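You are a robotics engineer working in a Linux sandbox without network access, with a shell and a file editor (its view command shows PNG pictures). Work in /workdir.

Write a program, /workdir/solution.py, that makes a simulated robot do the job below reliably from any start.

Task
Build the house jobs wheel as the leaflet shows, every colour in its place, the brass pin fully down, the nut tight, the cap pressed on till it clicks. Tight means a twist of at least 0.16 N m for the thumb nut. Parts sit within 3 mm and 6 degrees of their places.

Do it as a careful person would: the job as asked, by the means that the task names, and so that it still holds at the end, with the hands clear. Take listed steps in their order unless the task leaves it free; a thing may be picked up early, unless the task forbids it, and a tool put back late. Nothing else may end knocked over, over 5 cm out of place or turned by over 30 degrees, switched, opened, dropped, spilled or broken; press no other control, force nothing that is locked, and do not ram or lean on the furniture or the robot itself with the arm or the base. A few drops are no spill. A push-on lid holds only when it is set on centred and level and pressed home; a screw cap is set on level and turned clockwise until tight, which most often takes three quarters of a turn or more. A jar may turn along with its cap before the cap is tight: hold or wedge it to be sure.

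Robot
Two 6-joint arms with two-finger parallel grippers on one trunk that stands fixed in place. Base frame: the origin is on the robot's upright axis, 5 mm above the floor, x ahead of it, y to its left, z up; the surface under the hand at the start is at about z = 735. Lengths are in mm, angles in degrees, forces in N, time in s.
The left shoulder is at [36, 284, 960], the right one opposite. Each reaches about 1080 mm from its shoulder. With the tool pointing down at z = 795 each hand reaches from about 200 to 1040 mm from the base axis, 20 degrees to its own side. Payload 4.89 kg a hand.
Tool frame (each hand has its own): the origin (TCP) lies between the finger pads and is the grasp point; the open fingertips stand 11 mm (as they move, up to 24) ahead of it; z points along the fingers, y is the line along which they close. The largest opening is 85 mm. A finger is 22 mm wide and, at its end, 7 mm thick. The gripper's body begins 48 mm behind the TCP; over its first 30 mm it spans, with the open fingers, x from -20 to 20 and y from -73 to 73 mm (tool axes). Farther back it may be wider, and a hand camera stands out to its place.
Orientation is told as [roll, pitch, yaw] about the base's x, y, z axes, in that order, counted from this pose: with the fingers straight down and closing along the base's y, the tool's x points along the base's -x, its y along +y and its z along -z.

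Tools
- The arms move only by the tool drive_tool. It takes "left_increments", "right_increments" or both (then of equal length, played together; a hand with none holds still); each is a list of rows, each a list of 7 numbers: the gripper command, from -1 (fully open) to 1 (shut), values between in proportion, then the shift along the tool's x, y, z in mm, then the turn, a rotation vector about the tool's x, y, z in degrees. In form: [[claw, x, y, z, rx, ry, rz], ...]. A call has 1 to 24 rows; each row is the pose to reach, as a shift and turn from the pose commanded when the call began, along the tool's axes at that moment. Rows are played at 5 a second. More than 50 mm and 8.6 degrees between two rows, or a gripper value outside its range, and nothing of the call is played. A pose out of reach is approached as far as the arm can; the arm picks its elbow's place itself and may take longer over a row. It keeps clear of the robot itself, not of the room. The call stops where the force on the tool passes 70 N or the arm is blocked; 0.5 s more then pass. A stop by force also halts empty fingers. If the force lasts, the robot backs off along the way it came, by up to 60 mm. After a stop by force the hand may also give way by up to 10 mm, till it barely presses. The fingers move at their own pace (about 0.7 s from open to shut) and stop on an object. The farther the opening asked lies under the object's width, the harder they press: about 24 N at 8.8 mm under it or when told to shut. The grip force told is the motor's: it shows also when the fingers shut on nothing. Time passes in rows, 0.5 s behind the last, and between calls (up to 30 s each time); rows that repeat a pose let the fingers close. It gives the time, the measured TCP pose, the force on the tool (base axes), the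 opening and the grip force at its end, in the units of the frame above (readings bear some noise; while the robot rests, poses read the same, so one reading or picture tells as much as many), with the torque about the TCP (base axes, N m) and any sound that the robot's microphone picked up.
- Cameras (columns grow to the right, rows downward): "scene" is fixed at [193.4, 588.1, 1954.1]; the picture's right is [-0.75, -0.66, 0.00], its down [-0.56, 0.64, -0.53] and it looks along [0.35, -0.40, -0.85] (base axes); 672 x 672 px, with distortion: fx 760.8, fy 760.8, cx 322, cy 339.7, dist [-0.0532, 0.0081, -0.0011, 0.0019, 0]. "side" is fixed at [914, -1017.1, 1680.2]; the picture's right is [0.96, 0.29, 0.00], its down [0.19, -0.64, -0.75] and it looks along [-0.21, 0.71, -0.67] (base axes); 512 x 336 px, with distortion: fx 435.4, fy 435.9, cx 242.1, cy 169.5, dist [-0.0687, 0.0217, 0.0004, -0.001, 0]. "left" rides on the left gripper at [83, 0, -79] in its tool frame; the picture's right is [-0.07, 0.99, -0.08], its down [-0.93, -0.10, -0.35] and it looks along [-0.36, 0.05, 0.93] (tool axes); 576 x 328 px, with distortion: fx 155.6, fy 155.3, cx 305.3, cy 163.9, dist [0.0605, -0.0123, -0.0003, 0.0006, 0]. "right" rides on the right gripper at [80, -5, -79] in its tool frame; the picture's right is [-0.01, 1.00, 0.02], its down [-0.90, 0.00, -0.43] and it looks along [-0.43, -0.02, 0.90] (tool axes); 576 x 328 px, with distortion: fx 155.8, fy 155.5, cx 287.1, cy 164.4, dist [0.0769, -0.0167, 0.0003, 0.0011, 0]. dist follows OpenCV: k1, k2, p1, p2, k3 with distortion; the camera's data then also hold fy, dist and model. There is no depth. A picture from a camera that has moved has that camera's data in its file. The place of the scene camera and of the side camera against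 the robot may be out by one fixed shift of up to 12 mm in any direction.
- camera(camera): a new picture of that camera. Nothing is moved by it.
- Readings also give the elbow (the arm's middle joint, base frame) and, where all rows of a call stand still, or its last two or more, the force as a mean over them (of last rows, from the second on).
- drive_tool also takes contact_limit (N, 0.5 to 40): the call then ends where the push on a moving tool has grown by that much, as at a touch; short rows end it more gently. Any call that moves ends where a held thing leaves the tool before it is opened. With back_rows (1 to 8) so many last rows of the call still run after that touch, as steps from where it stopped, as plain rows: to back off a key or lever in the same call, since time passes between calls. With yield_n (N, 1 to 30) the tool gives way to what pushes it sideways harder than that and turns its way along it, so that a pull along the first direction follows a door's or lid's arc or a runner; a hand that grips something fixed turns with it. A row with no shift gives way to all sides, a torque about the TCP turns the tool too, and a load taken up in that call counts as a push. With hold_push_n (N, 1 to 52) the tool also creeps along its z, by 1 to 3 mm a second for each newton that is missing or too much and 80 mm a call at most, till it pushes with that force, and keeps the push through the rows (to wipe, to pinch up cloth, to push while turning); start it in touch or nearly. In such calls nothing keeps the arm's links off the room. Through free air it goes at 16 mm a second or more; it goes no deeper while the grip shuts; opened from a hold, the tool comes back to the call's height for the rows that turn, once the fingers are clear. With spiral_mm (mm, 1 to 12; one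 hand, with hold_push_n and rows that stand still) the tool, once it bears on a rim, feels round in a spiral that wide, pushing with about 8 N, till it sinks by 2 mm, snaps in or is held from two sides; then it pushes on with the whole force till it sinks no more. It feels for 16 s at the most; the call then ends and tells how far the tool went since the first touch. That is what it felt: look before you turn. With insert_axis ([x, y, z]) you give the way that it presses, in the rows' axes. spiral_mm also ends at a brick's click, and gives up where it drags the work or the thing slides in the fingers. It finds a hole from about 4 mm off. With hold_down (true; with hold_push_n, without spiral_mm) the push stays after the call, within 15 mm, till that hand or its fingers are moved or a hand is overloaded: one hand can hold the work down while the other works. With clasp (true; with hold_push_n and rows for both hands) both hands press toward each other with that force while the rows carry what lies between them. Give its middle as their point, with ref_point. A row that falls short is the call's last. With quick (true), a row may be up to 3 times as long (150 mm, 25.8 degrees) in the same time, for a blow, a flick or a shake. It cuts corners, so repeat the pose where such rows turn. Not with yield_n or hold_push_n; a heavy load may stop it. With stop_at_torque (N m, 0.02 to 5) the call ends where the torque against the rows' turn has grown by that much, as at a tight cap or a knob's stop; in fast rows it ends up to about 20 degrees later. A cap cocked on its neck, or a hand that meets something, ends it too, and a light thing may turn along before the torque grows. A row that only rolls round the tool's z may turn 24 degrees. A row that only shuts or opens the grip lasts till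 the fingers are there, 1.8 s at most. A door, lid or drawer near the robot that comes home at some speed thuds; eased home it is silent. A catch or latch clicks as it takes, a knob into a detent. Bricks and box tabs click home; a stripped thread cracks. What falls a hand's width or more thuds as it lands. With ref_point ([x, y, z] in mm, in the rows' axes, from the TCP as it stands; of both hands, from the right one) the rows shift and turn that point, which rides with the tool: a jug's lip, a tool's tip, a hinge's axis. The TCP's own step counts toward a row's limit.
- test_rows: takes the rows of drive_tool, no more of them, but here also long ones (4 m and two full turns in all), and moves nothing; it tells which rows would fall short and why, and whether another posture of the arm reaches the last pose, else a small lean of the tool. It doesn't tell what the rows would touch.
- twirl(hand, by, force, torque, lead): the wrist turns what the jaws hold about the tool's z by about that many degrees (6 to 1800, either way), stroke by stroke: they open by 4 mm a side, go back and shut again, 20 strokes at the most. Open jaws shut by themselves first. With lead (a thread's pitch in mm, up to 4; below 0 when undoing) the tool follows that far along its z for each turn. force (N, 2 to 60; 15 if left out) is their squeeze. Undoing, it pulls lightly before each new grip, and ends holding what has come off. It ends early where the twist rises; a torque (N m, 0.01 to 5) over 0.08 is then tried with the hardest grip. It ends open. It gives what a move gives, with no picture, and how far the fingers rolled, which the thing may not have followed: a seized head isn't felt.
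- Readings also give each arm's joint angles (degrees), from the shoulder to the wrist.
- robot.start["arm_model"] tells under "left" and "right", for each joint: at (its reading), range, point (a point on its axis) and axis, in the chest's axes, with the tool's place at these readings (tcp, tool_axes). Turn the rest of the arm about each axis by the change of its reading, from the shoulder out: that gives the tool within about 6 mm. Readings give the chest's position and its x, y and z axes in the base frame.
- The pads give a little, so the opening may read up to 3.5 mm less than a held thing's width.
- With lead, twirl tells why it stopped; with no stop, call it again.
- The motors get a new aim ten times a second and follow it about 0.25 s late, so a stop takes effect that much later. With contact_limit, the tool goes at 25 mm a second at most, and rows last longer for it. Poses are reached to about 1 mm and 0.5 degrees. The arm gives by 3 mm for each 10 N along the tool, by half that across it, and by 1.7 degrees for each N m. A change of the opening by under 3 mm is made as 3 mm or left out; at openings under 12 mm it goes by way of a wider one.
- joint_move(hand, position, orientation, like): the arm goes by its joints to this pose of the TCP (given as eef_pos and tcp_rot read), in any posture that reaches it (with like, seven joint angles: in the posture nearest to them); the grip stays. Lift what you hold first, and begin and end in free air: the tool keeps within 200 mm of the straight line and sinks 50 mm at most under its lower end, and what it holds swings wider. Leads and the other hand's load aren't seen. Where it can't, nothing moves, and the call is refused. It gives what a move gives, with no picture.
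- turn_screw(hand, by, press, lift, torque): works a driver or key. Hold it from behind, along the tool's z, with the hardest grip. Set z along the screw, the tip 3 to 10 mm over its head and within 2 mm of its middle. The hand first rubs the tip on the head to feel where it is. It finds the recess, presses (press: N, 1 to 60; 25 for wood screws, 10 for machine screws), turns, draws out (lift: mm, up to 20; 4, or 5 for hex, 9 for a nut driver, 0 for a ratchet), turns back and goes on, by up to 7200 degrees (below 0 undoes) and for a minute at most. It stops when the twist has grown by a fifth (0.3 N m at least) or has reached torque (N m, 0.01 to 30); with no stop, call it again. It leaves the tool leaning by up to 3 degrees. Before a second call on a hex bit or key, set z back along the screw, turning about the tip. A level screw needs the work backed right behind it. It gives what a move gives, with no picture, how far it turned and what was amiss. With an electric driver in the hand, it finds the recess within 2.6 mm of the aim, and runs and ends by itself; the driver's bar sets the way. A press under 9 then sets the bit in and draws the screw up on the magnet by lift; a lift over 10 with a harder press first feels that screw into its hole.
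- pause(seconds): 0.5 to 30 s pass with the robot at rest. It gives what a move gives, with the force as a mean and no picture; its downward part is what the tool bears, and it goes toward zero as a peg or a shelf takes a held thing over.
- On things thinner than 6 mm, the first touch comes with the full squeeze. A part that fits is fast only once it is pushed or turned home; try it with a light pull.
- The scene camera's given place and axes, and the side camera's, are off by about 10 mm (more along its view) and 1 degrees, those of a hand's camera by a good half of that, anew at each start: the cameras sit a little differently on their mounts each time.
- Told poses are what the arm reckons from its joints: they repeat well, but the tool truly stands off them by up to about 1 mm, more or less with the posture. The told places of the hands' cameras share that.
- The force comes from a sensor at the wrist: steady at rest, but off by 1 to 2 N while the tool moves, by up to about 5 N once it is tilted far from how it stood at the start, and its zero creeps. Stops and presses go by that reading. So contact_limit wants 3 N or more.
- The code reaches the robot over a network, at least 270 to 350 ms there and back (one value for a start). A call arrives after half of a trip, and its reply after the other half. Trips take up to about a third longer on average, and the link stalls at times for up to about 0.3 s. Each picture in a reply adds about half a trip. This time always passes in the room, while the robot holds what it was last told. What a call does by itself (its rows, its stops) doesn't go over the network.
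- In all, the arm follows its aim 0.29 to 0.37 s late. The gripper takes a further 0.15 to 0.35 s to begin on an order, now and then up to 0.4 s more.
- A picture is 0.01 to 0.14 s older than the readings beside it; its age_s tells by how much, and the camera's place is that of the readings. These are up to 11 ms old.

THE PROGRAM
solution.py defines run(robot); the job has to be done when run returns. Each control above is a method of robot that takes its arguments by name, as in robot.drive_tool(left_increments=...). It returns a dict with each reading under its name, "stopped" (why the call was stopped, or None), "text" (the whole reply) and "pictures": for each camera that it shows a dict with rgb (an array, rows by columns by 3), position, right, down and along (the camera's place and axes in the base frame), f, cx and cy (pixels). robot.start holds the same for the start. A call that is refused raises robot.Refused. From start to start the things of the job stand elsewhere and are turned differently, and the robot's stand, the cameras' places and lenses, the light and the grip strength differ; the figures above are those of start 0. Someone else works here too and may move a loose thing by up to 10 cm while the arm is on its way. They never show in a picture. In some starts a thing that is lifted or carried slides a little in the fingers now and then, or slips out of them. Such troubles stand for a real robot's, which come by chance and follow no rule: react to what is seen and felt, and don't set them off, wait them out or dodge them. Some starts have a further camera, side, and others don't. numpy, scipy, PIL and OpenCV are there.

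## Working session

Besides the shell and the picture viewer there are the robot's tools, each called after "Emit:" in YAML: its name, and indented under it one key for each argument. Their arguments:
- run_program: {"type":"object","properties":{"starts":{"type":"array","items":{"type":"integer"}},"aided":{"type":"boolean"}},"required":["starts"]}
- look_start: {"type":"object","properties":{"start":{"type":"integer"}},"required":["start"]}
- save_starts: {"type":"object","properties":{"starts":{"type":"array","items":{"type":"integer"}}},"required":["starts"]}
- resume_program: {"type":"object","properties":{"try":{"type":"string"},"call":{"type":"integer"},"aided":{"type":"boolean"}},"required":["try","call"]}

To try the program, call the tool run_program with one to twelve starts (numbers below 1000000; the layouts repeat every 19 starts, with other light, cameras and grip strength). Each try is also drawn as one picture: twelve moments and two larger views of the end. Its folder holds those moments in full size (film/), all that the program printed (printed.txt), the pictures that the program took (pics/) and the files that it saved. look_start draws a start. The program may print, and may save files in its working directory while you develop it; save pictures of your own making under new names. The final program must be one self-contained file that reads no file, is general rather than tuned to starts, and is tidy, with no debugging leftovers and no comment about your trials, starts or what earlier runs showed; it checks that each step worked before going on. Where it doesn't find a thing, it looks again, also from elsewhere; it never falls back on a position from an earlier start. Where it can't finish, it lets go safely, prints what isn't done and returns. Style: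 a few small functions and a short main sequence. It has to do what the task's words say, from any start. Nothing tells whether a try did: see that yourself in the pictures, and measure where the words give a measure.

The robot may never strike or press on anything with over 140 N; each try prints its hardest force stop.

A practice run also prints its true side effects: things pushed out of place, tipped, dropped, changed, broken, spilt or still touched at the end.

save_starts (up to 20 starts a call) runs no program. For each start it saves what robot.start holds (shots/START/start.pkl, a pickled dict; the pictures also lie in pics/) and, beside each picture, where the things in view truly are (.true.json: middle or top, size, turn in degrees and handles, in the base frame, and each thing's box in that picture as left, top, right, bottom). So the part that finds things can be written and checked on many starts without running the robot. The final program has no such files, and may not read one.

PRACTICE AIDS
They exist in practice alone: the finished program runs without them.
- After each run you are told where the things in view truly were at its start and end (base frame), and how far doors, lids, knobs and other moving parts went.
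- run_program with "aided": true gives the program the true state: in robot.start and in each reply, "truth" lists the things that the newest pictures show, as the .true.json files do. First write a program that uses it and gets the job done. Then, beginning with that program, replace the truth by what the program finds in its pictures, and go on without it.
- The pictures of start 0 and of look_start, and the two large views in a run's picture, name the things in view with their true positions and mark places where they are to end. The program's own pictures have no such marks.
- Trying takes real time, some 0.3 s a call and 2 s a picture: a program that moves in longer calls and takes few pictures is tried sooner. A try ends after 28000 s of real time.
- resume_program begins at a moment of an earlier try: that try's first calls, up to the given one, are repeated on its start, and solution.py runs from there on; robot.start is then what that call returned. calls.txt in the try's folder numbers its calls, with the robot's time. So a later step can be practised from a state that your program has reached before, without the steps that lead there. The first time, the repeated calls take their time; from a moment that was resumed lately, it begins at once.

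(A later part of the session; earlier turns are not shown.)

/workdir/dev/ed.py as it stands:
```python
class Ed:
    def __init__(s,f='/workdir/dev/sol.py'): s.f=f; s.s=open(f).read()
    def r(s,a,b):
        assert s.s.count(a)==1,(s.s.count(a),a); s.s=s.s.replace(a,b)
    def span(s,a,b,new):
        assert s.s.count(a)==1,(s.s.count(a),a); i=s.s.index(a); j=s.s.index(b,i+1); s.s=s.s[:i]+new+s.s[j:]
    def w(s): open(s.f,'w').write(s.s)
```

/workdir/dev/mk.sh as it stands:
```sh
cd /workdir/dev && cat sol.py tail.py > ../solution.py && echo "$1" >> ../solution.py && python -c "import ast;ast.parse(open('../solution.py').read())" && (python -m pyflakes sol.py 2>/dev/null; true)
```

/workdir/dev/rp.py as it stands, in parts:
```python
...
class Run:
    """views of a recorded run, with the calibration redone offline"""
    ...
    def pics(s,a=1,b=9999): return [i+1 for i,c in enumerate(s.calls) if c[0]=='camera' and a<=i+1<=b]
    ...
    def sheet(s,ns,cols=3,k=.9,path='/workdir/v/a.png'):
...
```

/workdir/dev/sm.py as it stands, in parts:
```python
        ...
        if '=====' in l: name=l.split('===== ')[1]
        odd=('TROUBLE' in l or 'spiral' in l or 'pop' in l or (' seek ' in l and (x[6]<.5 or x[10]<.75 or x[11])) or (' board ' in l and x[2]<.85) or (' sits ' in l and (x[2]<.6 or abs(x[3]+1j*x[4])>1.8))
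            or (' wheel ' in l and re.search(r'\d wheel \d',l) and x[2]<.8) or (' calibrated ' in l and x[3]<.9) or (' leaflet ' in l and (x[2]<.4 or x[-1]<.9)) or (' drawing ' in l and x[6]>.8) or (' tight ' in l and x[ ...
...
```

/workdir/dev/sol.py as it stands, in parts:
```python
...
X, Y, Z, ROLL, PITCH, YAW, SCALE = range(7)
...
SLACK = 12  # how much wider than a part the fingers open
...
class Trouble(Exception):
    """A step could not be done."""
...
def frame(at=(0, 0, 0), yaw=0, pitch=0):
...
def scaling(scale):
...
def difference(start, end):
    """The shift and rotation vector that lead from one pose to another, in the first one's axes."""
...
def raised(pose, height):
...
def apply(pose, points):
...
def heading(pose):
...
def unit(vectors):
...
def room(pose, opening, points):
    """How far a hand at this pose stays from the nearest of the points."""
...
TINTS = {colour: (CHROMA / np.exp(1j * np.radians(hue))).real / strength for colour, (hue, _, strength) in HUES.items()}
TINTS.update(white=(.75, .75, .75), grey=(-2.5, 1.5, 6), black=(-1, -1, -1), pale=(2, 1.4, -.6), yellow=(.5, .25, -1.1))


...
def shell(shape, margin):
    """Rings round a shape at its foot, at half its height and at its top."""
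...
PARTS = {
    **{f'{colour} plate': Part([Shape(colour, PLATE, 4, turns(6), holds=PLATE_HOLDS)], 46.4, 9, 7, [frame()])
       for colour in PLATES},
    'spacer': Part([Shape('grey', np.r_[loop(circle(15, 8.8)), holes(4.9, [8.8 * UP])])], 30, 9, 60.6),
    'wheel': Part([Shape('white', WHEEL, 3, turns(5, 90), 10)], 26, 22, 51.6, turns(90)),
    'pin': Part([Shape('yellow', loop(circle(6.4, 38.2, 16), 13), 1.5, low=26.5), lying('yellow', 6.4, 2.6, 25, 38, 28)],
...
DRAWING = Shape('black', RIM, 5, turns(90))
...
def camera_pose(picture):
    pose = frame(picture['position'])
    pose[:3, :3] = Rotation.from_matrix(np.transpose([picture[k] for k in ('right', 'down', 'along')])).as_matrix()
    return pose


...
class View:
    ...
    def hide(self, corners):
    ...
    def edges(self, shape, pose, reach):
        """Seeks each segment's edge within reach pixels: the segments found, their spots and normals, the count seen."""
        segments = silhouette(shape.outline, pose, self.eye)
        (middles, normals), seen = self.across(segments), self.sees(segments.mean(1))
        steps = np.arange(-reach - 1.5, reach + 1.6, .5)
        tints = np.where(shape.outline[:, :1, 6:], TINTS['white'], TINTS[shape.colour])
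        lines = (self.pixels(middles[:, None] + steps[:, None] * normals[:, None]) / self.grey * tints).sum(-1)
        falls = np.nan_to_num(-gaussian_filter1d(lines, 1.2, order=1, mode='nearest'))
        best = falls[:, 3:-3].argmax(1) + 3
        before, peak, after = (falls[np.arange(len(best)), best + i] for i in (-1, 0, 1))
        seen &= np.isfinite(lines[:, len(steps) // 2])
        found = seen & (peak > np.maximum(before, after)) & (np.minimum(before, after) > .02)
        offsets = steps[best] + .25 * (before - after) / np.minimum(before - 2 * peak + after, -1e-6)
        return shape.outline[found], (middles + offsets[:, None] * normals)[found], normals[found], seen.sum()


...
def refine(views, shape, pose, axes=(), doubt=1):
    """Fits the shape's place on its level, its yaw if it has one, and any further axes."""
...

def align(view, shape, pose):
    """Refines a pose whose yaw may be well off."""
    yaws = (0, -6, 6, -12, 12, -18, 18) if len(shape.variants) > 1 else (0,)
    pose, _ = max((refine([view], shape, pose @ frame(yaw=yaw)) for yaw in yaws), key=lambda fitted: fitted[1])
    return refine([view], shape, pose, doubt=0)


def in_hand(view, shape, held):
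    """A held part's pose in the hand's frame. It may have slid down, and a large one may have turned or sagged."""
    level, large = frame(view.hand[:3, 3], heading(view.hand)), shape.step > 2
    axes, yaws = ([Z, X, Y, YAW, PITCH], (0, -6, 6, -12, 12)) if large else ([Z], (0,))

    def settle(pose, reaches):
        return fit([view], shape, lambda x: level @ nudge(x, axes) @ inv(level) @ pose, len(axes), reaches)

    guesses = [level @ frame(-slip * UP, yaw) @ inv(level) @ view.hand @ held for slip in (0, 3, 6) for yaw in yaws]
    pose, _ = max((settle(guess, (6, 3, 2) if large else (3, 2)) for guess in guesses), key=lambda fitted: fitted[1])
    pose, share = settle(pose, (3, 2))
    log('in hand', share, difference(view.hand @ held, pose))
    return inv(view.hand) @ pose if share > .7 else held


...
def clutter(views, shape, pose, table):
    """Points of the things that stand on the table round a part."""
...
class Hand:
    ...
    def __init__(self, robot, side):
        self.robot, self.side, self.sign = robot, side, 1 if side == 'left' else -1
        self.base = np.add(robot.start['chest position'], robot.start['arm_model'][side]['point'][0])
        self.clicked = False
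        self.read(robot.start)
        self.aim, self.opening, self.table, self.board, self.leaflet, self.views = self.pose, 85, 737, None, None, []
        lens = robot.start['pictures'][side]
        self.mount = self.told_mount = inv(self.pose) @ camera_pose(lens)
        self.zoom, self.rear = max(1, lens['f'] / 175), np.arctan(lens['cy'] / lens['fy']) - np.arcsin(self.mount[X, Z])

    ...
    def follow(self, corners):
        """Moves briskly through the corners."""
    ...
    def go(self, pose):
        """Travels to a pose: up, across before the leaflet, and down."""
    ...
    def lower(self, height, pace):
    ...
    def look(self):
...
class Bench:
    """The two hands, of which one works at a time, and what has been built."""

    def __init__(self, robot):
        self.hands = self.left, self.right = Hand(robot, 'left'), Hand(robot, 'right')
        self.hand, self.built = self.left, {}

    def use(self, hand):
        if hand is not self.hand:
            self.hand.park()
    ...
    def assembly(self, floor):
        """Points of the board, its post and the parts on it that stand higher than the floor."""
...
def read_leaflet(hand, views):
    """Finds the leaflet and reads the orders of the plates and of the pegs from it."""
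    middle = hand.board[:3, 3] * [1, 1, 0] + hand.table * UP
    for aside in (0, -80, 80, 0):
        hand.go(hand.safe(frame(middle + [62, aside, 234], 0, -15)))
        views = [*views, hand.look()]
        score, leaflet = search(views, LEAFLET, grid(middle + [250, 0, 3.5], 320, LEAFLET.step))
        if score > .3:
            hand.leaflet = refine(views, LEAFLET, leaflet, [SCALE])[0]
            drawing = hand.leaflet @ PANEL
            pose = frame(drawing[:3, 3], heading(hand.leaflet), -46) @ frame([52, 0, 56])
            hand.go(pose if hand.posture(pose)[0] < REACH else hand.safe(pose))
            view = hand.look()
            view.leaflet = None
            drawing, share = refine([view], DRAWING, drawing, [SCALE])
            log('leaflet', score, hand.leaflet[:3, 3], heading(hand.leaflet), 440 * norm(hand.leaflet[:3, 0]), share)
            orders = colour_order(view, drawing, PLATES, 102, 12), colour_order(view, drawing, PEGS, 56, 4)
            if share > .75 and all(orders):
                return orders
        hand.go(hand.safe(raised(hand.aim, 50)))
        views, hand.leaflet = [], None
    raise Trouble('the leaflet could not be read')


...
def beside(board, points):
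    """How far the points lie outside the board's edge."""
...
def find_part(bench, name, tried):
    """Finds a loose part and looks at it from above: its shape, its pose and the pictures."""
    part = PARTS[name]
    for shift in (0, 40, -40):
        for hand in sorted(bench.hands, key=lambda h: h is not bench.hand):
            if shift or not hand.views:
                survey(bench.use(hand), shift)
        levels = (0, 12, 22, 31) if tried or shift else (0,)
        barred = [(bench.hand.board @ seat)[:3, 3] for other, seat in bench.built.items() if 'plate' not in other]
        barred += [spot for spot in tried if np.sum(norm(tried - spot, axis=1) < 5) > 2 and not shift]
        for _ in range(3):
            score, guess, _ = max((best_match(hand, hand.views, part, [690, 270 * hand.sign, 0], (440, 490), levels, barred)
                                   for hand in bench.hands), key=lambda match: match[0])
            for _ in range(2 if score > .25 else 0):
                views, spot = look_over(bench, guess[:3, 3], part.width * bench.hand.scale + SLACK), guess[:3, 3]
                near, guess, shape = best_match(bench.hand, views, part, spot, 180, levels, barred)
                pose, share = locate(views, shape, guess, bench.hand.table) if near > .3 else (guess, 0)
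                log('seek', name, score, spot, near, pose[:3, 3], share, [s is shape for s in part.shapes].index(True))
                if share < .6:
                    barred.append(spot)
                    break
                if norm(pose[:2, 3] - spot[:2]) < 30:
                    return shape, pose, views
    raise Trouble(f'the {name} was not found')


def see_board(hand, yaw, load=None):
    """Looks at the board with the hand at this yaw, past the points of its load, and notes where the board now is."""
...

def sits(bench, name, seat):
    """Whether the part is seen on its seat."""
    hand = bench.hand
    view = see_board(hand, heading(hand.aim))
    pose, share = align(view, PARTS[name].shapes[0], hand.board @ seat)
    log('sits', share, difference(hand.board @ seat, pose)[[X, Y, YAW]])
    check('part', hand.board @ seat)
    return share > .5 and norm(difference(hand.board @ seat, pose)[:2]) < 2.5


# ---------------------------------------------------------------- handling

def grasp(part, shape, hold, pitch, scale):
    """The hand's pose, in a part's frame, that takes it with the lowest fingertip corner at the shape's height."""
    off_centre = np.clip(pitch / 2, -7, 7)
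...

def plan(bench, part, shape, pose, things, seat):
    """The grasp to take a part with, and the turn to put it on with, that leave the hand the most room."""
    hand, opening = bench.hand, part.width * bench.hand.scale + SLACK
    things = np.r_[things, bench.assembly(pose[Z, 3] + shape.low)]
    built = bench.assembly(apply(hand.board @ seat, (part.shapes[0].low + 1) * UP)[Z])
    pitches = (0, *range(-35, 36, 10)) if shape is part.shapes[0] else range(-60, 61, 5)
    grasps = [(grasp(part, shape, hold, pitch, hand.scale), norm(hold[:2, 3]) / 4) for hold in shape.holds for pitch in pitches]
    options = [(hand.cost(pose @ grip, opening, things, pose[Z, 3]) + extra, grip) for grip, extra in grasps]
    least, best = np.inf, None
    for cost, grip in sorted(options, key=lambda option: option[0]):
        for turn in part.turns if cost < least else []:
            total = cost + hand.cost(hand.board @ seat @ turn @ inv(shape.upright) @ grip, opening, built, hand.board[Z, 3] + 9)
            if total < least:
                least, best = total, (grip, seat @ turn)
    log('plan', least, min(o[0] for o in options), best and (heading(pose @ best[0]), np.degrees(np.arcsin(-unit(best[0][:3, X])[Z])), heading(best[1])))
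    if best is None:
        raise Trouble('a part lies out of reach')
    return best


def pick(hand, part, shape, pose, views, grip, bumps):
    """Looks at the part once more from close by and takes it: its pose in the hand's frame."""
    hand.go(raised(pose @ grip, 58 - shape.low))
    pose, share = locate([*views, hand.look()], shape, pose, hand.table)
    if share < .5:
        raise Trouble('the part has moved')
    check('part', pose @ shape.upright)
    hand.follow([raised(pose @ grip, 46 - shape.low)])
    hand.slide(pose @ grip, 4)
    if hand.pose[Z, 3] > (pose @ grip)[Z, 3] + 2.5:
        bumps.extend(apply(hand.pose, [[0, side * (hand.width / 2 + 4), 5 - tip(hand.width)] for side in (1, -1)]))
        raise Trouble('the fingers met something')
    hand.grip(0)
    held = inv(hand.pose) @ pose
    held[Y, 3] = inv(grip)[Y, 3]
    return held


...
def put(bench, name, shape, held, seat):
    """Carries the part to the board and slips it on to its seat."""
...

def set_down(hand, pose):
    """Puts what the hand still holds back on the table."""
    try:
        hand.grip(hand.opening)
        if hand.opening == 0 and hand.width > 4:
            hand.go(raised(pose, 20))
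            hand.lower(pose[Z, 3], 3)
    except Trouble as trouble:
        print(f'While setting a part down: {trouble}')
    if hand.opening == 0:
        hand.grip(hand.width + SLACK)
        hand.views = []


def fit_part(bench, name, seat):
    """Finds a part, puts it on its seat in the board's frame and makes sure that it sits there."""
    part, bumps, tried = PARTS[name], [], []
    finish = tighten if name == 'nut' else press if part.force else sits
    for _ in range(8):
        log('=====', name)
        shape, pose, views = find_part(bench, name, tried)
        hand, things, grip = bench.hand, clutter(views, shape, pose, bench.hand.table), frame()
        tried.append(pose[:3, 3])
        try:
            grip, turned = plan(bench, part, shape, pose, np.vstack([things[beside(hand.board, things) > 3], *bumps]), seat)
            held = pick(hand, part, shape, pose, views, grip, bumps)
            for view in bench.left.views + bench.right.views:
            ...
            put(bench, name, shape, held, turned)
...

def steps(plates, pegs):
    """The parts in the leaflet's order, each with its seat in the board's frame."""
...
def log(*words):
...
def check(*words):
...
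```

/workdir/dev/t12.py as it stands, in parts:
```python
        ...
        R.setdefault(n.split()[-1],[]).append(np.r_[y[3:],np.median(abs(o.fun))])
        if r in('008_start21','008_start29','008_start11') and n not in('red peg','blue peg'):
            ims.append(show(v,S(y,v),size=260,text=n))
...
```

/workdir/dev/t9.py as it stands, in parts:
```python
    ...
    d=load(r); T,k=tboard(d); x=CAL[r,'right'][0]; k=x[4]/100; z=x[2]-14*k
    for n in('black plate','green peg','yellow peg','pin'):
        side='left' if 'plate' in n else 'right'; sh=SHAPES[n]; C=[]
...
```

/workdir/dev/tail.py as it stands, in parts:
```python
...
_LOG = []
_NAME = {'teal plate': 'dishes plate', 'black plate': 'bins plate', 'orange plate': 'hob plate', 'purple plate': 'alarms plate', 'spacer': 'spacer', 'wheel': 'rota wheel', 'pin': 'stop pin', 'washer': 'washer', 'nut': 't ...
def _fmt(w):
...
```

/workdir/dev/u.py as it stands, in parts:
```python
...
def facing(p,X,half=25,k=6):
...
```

View /workdir/v/a.png

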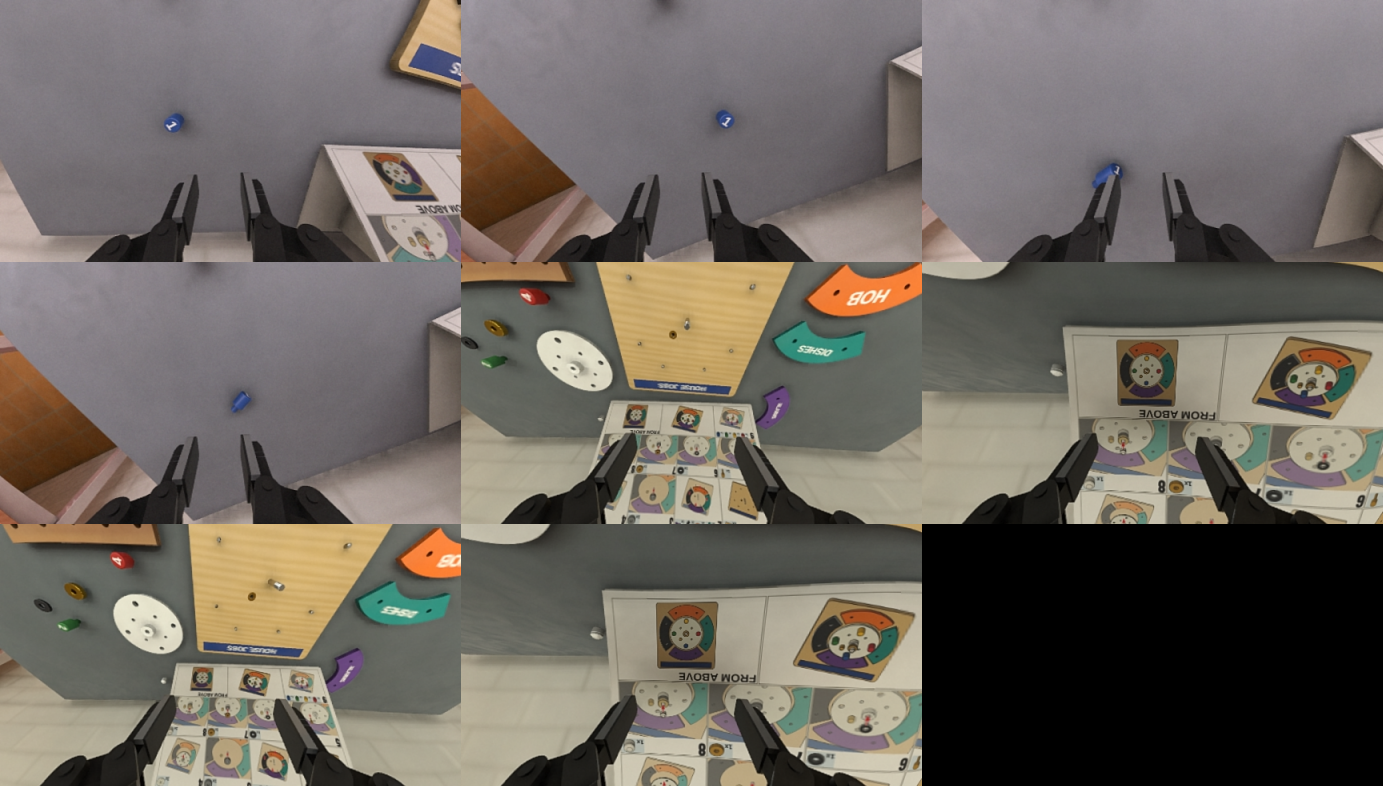

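```bash
cd /workdir/dev && cat > t34.py <<'E'
from rp import *
import sol
out=[]; sol.log=lambda *a: out.append(a)
r=Run('015_start4'); b=Bench(r); b.hands=b.left,b.right=r.hands['left'],r.hands['right']; b.hand=h=b.right
S=steps(('teal','purple','orange','black'),('blue','red','yellow','green'))
for name in ('pin','blue peg','green peg'):
    part=PARTS[name]; b.built={n:S[n] for n in list(S)[:list(S).index(name)]}
    for xy in ((450,-250),(650,-400),(800,-400),(950,-350)):
        res=[]
        for yaw in range(0,360,45):
            try: plan(b,part,part.shapes[1],frame([*xy,h.table],yaw)@scaling(h.scale),np.empty((0,3)),S[name])
            except Trouble: pass
            res.append('%.0f/%s'%(out[-1][1],out[-1][3] and round(out[-1][3][1])))
        print(name,xy,*res)
E
time OMP_NUM_THREADS=1 python t34.py; cat > t35.py <<'E'
from rp import *
from u import facing
ims=[]
for nm in ('end cap','thumb nut'):
    C=[]
    for d in ('015_start5','015_start4','014_start16','015_start2','015_start11','015_start18'):
        r=Run(d)
        for n in r.pics():
            c=r.calls[n-1]; p=dict(c[2]['pictures'][c[1]['camera']])
            for t in c[2]['truth']:
                if t['name']==nm:
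                    v=np.subtract(t['centre'],p['position']); el=np.degrees(np.arcsin(-v[2]/norm(v)))
                    if el<50: C.append((norm(v)/p['f']*(v@p['along']/norm(v)),d,n,p,t['centre']))
    C.sort(key=lambda c:c[0])
    for c in C[:28:2]:
        p=c[3]; p['rgb']=cv2.imdecode(p['rgb'],1); ims.append(facing(p,c[4],18,5))
sheet(ims,7)
E
OMP_NUM_THREADS=1 python t35.py
```

```text
pin (450, -250) 57/60 57/60 58/60 58/-30 56/-30 58/-30 58/60 57/60
pin (650, -400) 57/60 57/60 59/60 57/-30 56/-30 58/-30 58/60 57/60
pin (800, -400) inf/None 61/-30 59/60 57/-30 56/-30 58/-30 58/60 61/-30
pin (950, -350) inf/None inf/None inf/None 57/-30 56/-30 58/-30 inf/None inf/None
blue peg (450, -250) 59/60 60/60 60/60 62/-30 60/-30 61/-30 61/60 60/60
blue peg (650, -400) 59/60 60/60 61/60 61/-30 60/-30 62/-30 60/60 60/60
blue peg (800, -400) inf/None 64/-30 62/60 61/-30 60/-30 61/-30 61/60 64/-30
blue peg (950, -350) inf/None inf/None inf/None 61/-30 59/-30 61/-30 inf/None inf/None
green peg (450, -250) 55/60 55/60 56/60 58/60 58/-30 60/-30 56/60 55/60
green peg (650, -400) 55/60 56/60 57/60 59/-30 58/-30 59/60 56/60 55/60
green peg (800, -400) inf/None 63/-30 57/60 59/-30 58/-30 59/60 56/60 63/-30
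green peg (950, -350) inf/None inf/None inf/None 59/-30 58/-30 59/60 inf/None inf/None
real	0m13.331s
user	0m12.313s
sys	0m0.542s
```

View /workdir/v/a.png

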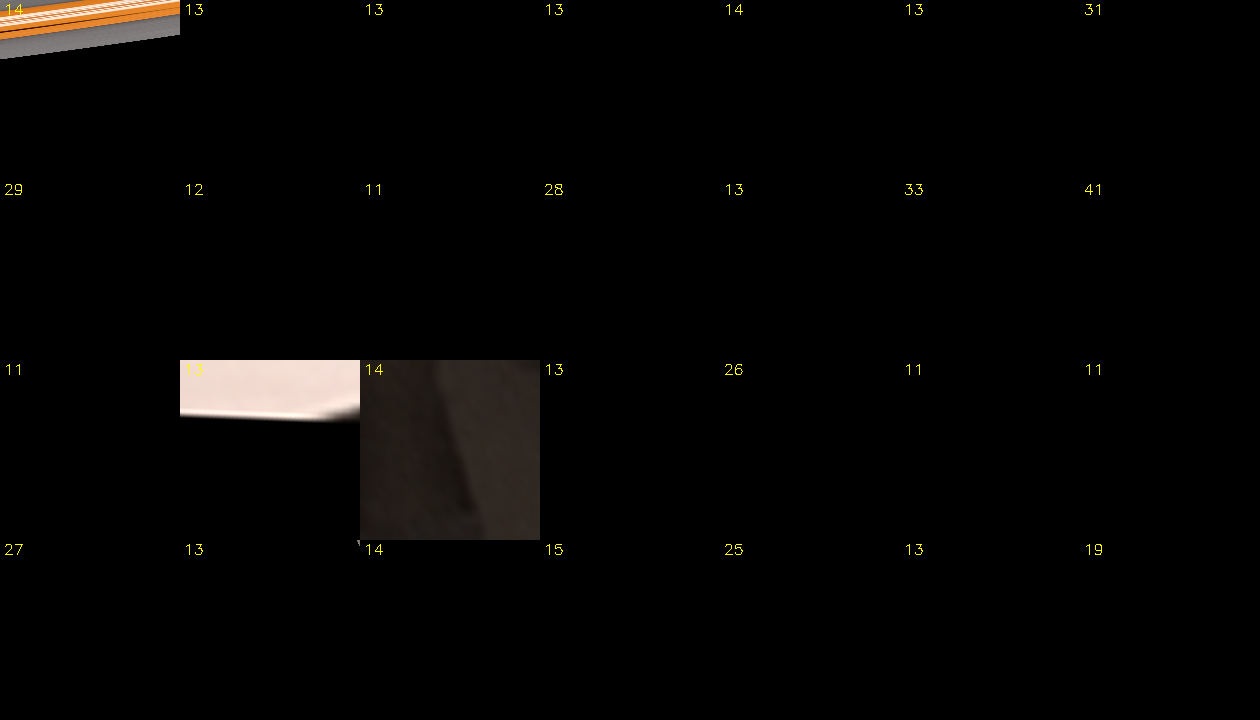

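```bash
cd /workdir/dev && sed -i "s/from u import facing/from u import facing,proj/; s/if el<50: C.append((norm(v)\/p\['f'\]\*(v@p\['along'\]\/norm(v))/uv=proj(p,t['centre'])\n                    if el<62 and v@p['along']>.4*norm(v) and 20<uv[0]<556 and 20<uv[1]<308 and t['centre'][2]<765: C.append((norm(v)\/p['f']/" t35.py && OMP_NUM_THREADS=1 python t35.py
```

```text
(no output)
```

View /workdir/v/a.png

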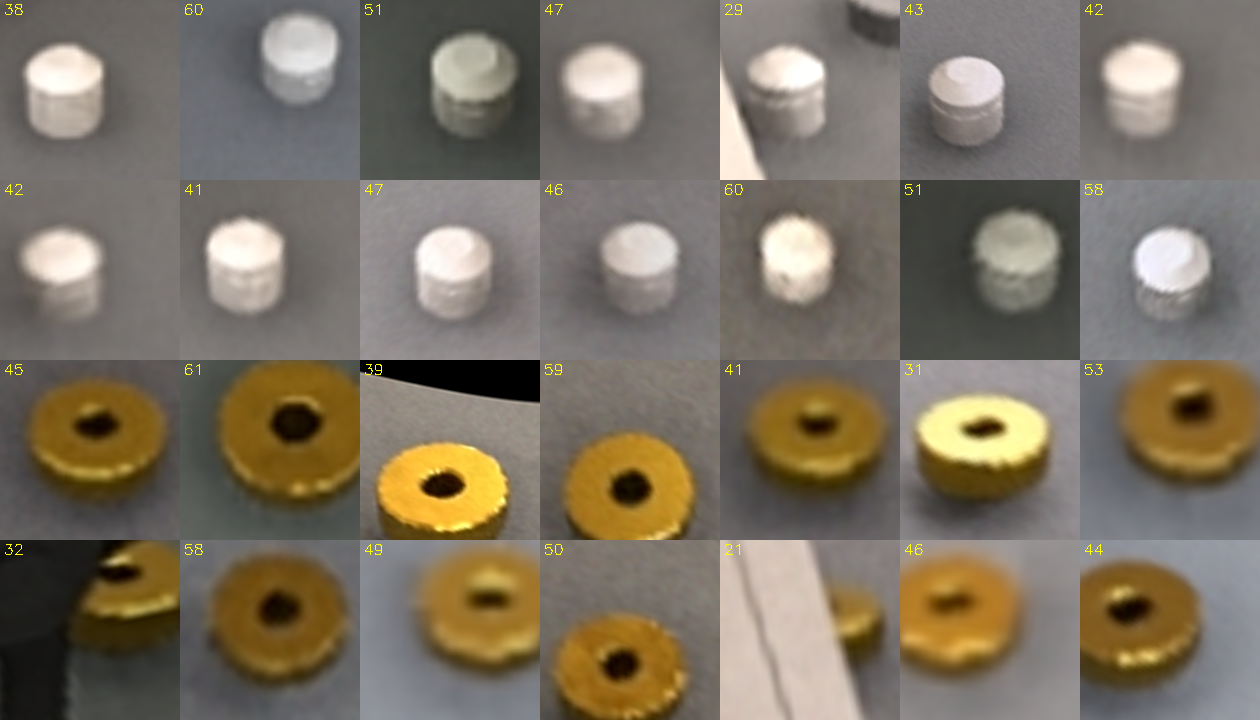

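```bash
cd /workdir/dev && cp sol.py sol_v3.py && cat > e10.py <<'E'
from ed import Ed
e=Ed()
e.r("pale=(2, 1.4, -.6), yellow=(.5, .25, -1.1))","pale=(2, 1.4, -.6),\n             yellow=(.5, .25, -1.1), orange=(.8, -.5, -.5))")
e.r("""            drawing, share = refine([view], DRAWING, drawing, [SCALE])
""","""            drawing, share = best(refine([view], DRAWING, drawing @ frame([0, y, 0]), [SCALE]) for y in (0, -35, 35))
""")
e.r("""def align(view""",'''def best(fits):
    return max(fits, key=lambda fitted: fitted[1])


def align(view''')
e.r("pose, _ = max((refine([view], shape, pose @ frame(yaw=yaw)) for yaw in yaws), key=lambda fitted: fitted[1])","pose, _ = best(refine([view], shape, pose @ frame(yaw=yaw)) for yaw in yaws)")
e.r("pose, _ = max((settle(guess, (6, 3, 2) if large else (3, 2)) for guess in guesses), key=lambda fitted: fitted[1])","pose, _ = best(settle(guess, (6, 3, 2) if large else (3, 2)) for guess in guesses)")
e.s=e.s.replace("best = falls[:, 3:-3]","steepest = falls[:, 3:-3]").replace("np.arange(len(best)), best + i","np.arange(len(falls)), steepest + i").replace("steps[best]","steps[steepest]")
e.span("def sits(","# ---------------------------------------------------------------- handling",'''def sits(bench, name, seat):
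    """Whether the part that was just let go is seen on its seat, and all the way down."""
    hand, shape = bench.hand, PARTS[name].shapes[0]
    hand.follow([raised(hand.aim, 55)])
    views = [hand.look(), see_board(hand, heading(hand.aim))]
    pose, _ = align(views[1], shape, hand.board @ seat)
    pose, share = refine(views, shape, pose, [Z, ROLL] if 'plate' in name else [Z], 0)
    error, rim = inv(hand.board @ seat) @ pose, shell(shape, 0)[0]
    log('sits', share, difference(frame(), error)[[X, Y, YAW]], apply(error, rim)[:, Z].max(), apply(error, rim)[:, Z].min())
    check('part', hand.board @ seat)
    return share > .4 and norm(error[:2, 3]) < 3 and abs(apply(error, rim)[:, Z]).max() < 4.5


''')
e.span("def plan(","def pick(",'''def plan(bench, part, shape, pose, things, seats):
    """The grasp to take a part with, and the one of the seats to put it on, that leave the hand the most room."""
    hand, opening = bench.hand, part.width * bench.hand.scale + SLACK
    things = np.r_[things, bench.assembly(pose[Z, 3] + shape.low)]
    built = bench.assembly((hand.board @ seats[0])[Z, 3] + part.shapes[0].low + 1)
    pitches = (0, *range(-35, 36, 10)) if shape is part.shapes[0] else range(-60, 61, 5)
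    grasps = [(grasp(part, shape, hold, pitch, hand.scale), norm(hold[:2, 3]) / 4) for hold in shape.holds for pitch in pitches]
    options = [(hand.cost(pose @ grip, opening, things, pose[Z, 3]) + extra, grip) for grip, extra in grasps]
    least, choice, floor = np.inf, None, hand.table + 23 * (beside(frame(), seats[0][:3, 3]) < 0)
    for cost, grip in sorted(options, key=lambda option: option[0]):
        for seat in seats if cost < least else []:
            total = cost + hand.cost(hand.board @ seat @ inv(shape.upright) @ grip, opening, built, floor)
            if total < least:
                least, choice = total, (grip, seat)
    log('plan', least, min(o[0] for o in options), choice and (heading(pose @ choice[0]), np.degrees(np.arcsin(-unit(choice[0][:3, X])[Z])), heading(choice[1])))
    return choice


''')
e.span("def fit_part","def steps",'''def carry(bench, name, seat, found, bumps):
    """Takes a part to its seat. If no grasp serves for that, lays it down handier and tells that it isn't there yet."""
    hand, part, (shape, pose, views) = bench.hand, PARTS[name], found
    things = clutter(views, shape, pose, hand.table)
    things = np.vstack([things[beside(hand.board, things) > 3], *bumps])
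    choice = direct = plan(bench, part, shape, pose, things, [seat @ turn for turn in part.turns])
    spare = frame([*bench.homes.setdefault(name, pose[:2, 3]), hand.table], heading(pose)) @ scaling(hand.scale)
    if not direct and len(part.shapes) > 1:
        beds = [inv(hand.board) @ frame([*bench.homes[f'{colour} plate'], hand.table], yaw) @ scaling(hand.scale)
                for colour in PLATES for yaw in (150, 180, 210)]
        choice = plan(bench, part, shape, pose, things, [bed @ part.shapes[1].upright for bed in beds])
    if not choice:
        raise Trouble(f'the {name} lies out of reach')
    grip, seat = choice
    try:
        held = pick(hand, part, shape, pose, views, grip, bumps)
        for view in bench.left.views + bench.right.views:
            view.hide(apply(pose, shell(shape, 0).reshape(-1, 3)))
        if direct:
            put(bench, name, shape, held, seat)
    finally:
        set_down(bench, (spare if direct else hand.board @ seat @ inv(shape.upright)) @ grip)
    return bool(direct)


def fit_part(bench, name, seat):
    """Finds a part, puts it on its seat in the board's frame and makes sure that it sits there."""
    finish, bumps, tried = tighten if name == 'nut' else press if PARTS[name].force else sits, [], []
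    for _ in range(10):
        log('=====', name)
        found = find_part(bench, name, tried)
        try:
            placed = carry(bench, name, seat, found, bumps)
        except Trouble as trouble:
            log('TROUBLE', trouble)
            continue
        if placed and finish(bench, name, seat):
            bench.built[name] = seat
            return
        bench.hand.views = []
    raise Trouble(f'the {name} could not be fitted')


''')
e.r("""                    return shape, pose, views
""","""                    tried.append(pose[:3, 3])
                    return shape, pose, views
""")
e.span("def set_down","def carry",'''def set_down(bench, pose):
    """If the fingers are still shut, puts what they hold on the table and opens them."""
    hand = bench.hand
    if hand.opening == 0:
        try:
            hand.grip(0)
            if hand.width > 4:
                hand.go(raised(pose, 20))
                hand.lower(pose[Z, 3], 3)
        finally:
            hand.grip(hand.width + SLACK)
            bench.left.views, bench.right.views = [], []


''')
e.r("self.hand, self.built = self.left, {}","self.hand, self.built, self.homes = self.left, {}, {}")
e.r("and what has been built.","what has been built, and where the parts first lay.")
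e.w()
E
python e10.py && sh mk.sh && sed -i "s/(x\[2\]<.6 or abs(x\[3\]+1j\*x\[4\])>1.8)/(x[2]<.55 or abs(x[3]+1j*x[4])>2 or max(x[6],-x[7])>2.5)/" sm.py && cat > ck.py <<'E'
# ck.py runglob : end state from the last truths of an aided run
from rp import *
for d in sorted(glob.glob('/workdir/runs/'+sys.argv[1])):
    print(d,sorted(f.split('/')[-1] for f in glob.glob(d+'/*'))); break
E
python ck.py '015*'; cat ../runs/015_start2/printed.txt
```

```text
/workdir/runs/015_start11 ['calls.pkl', 'calls.txt', 'film', 'film.png', 'log.txt', 'pics', 'printed.txt', 'solution.py']
real 1266 clock 946.1 troubles 1 drops 0 spirals 0 snap 1
```

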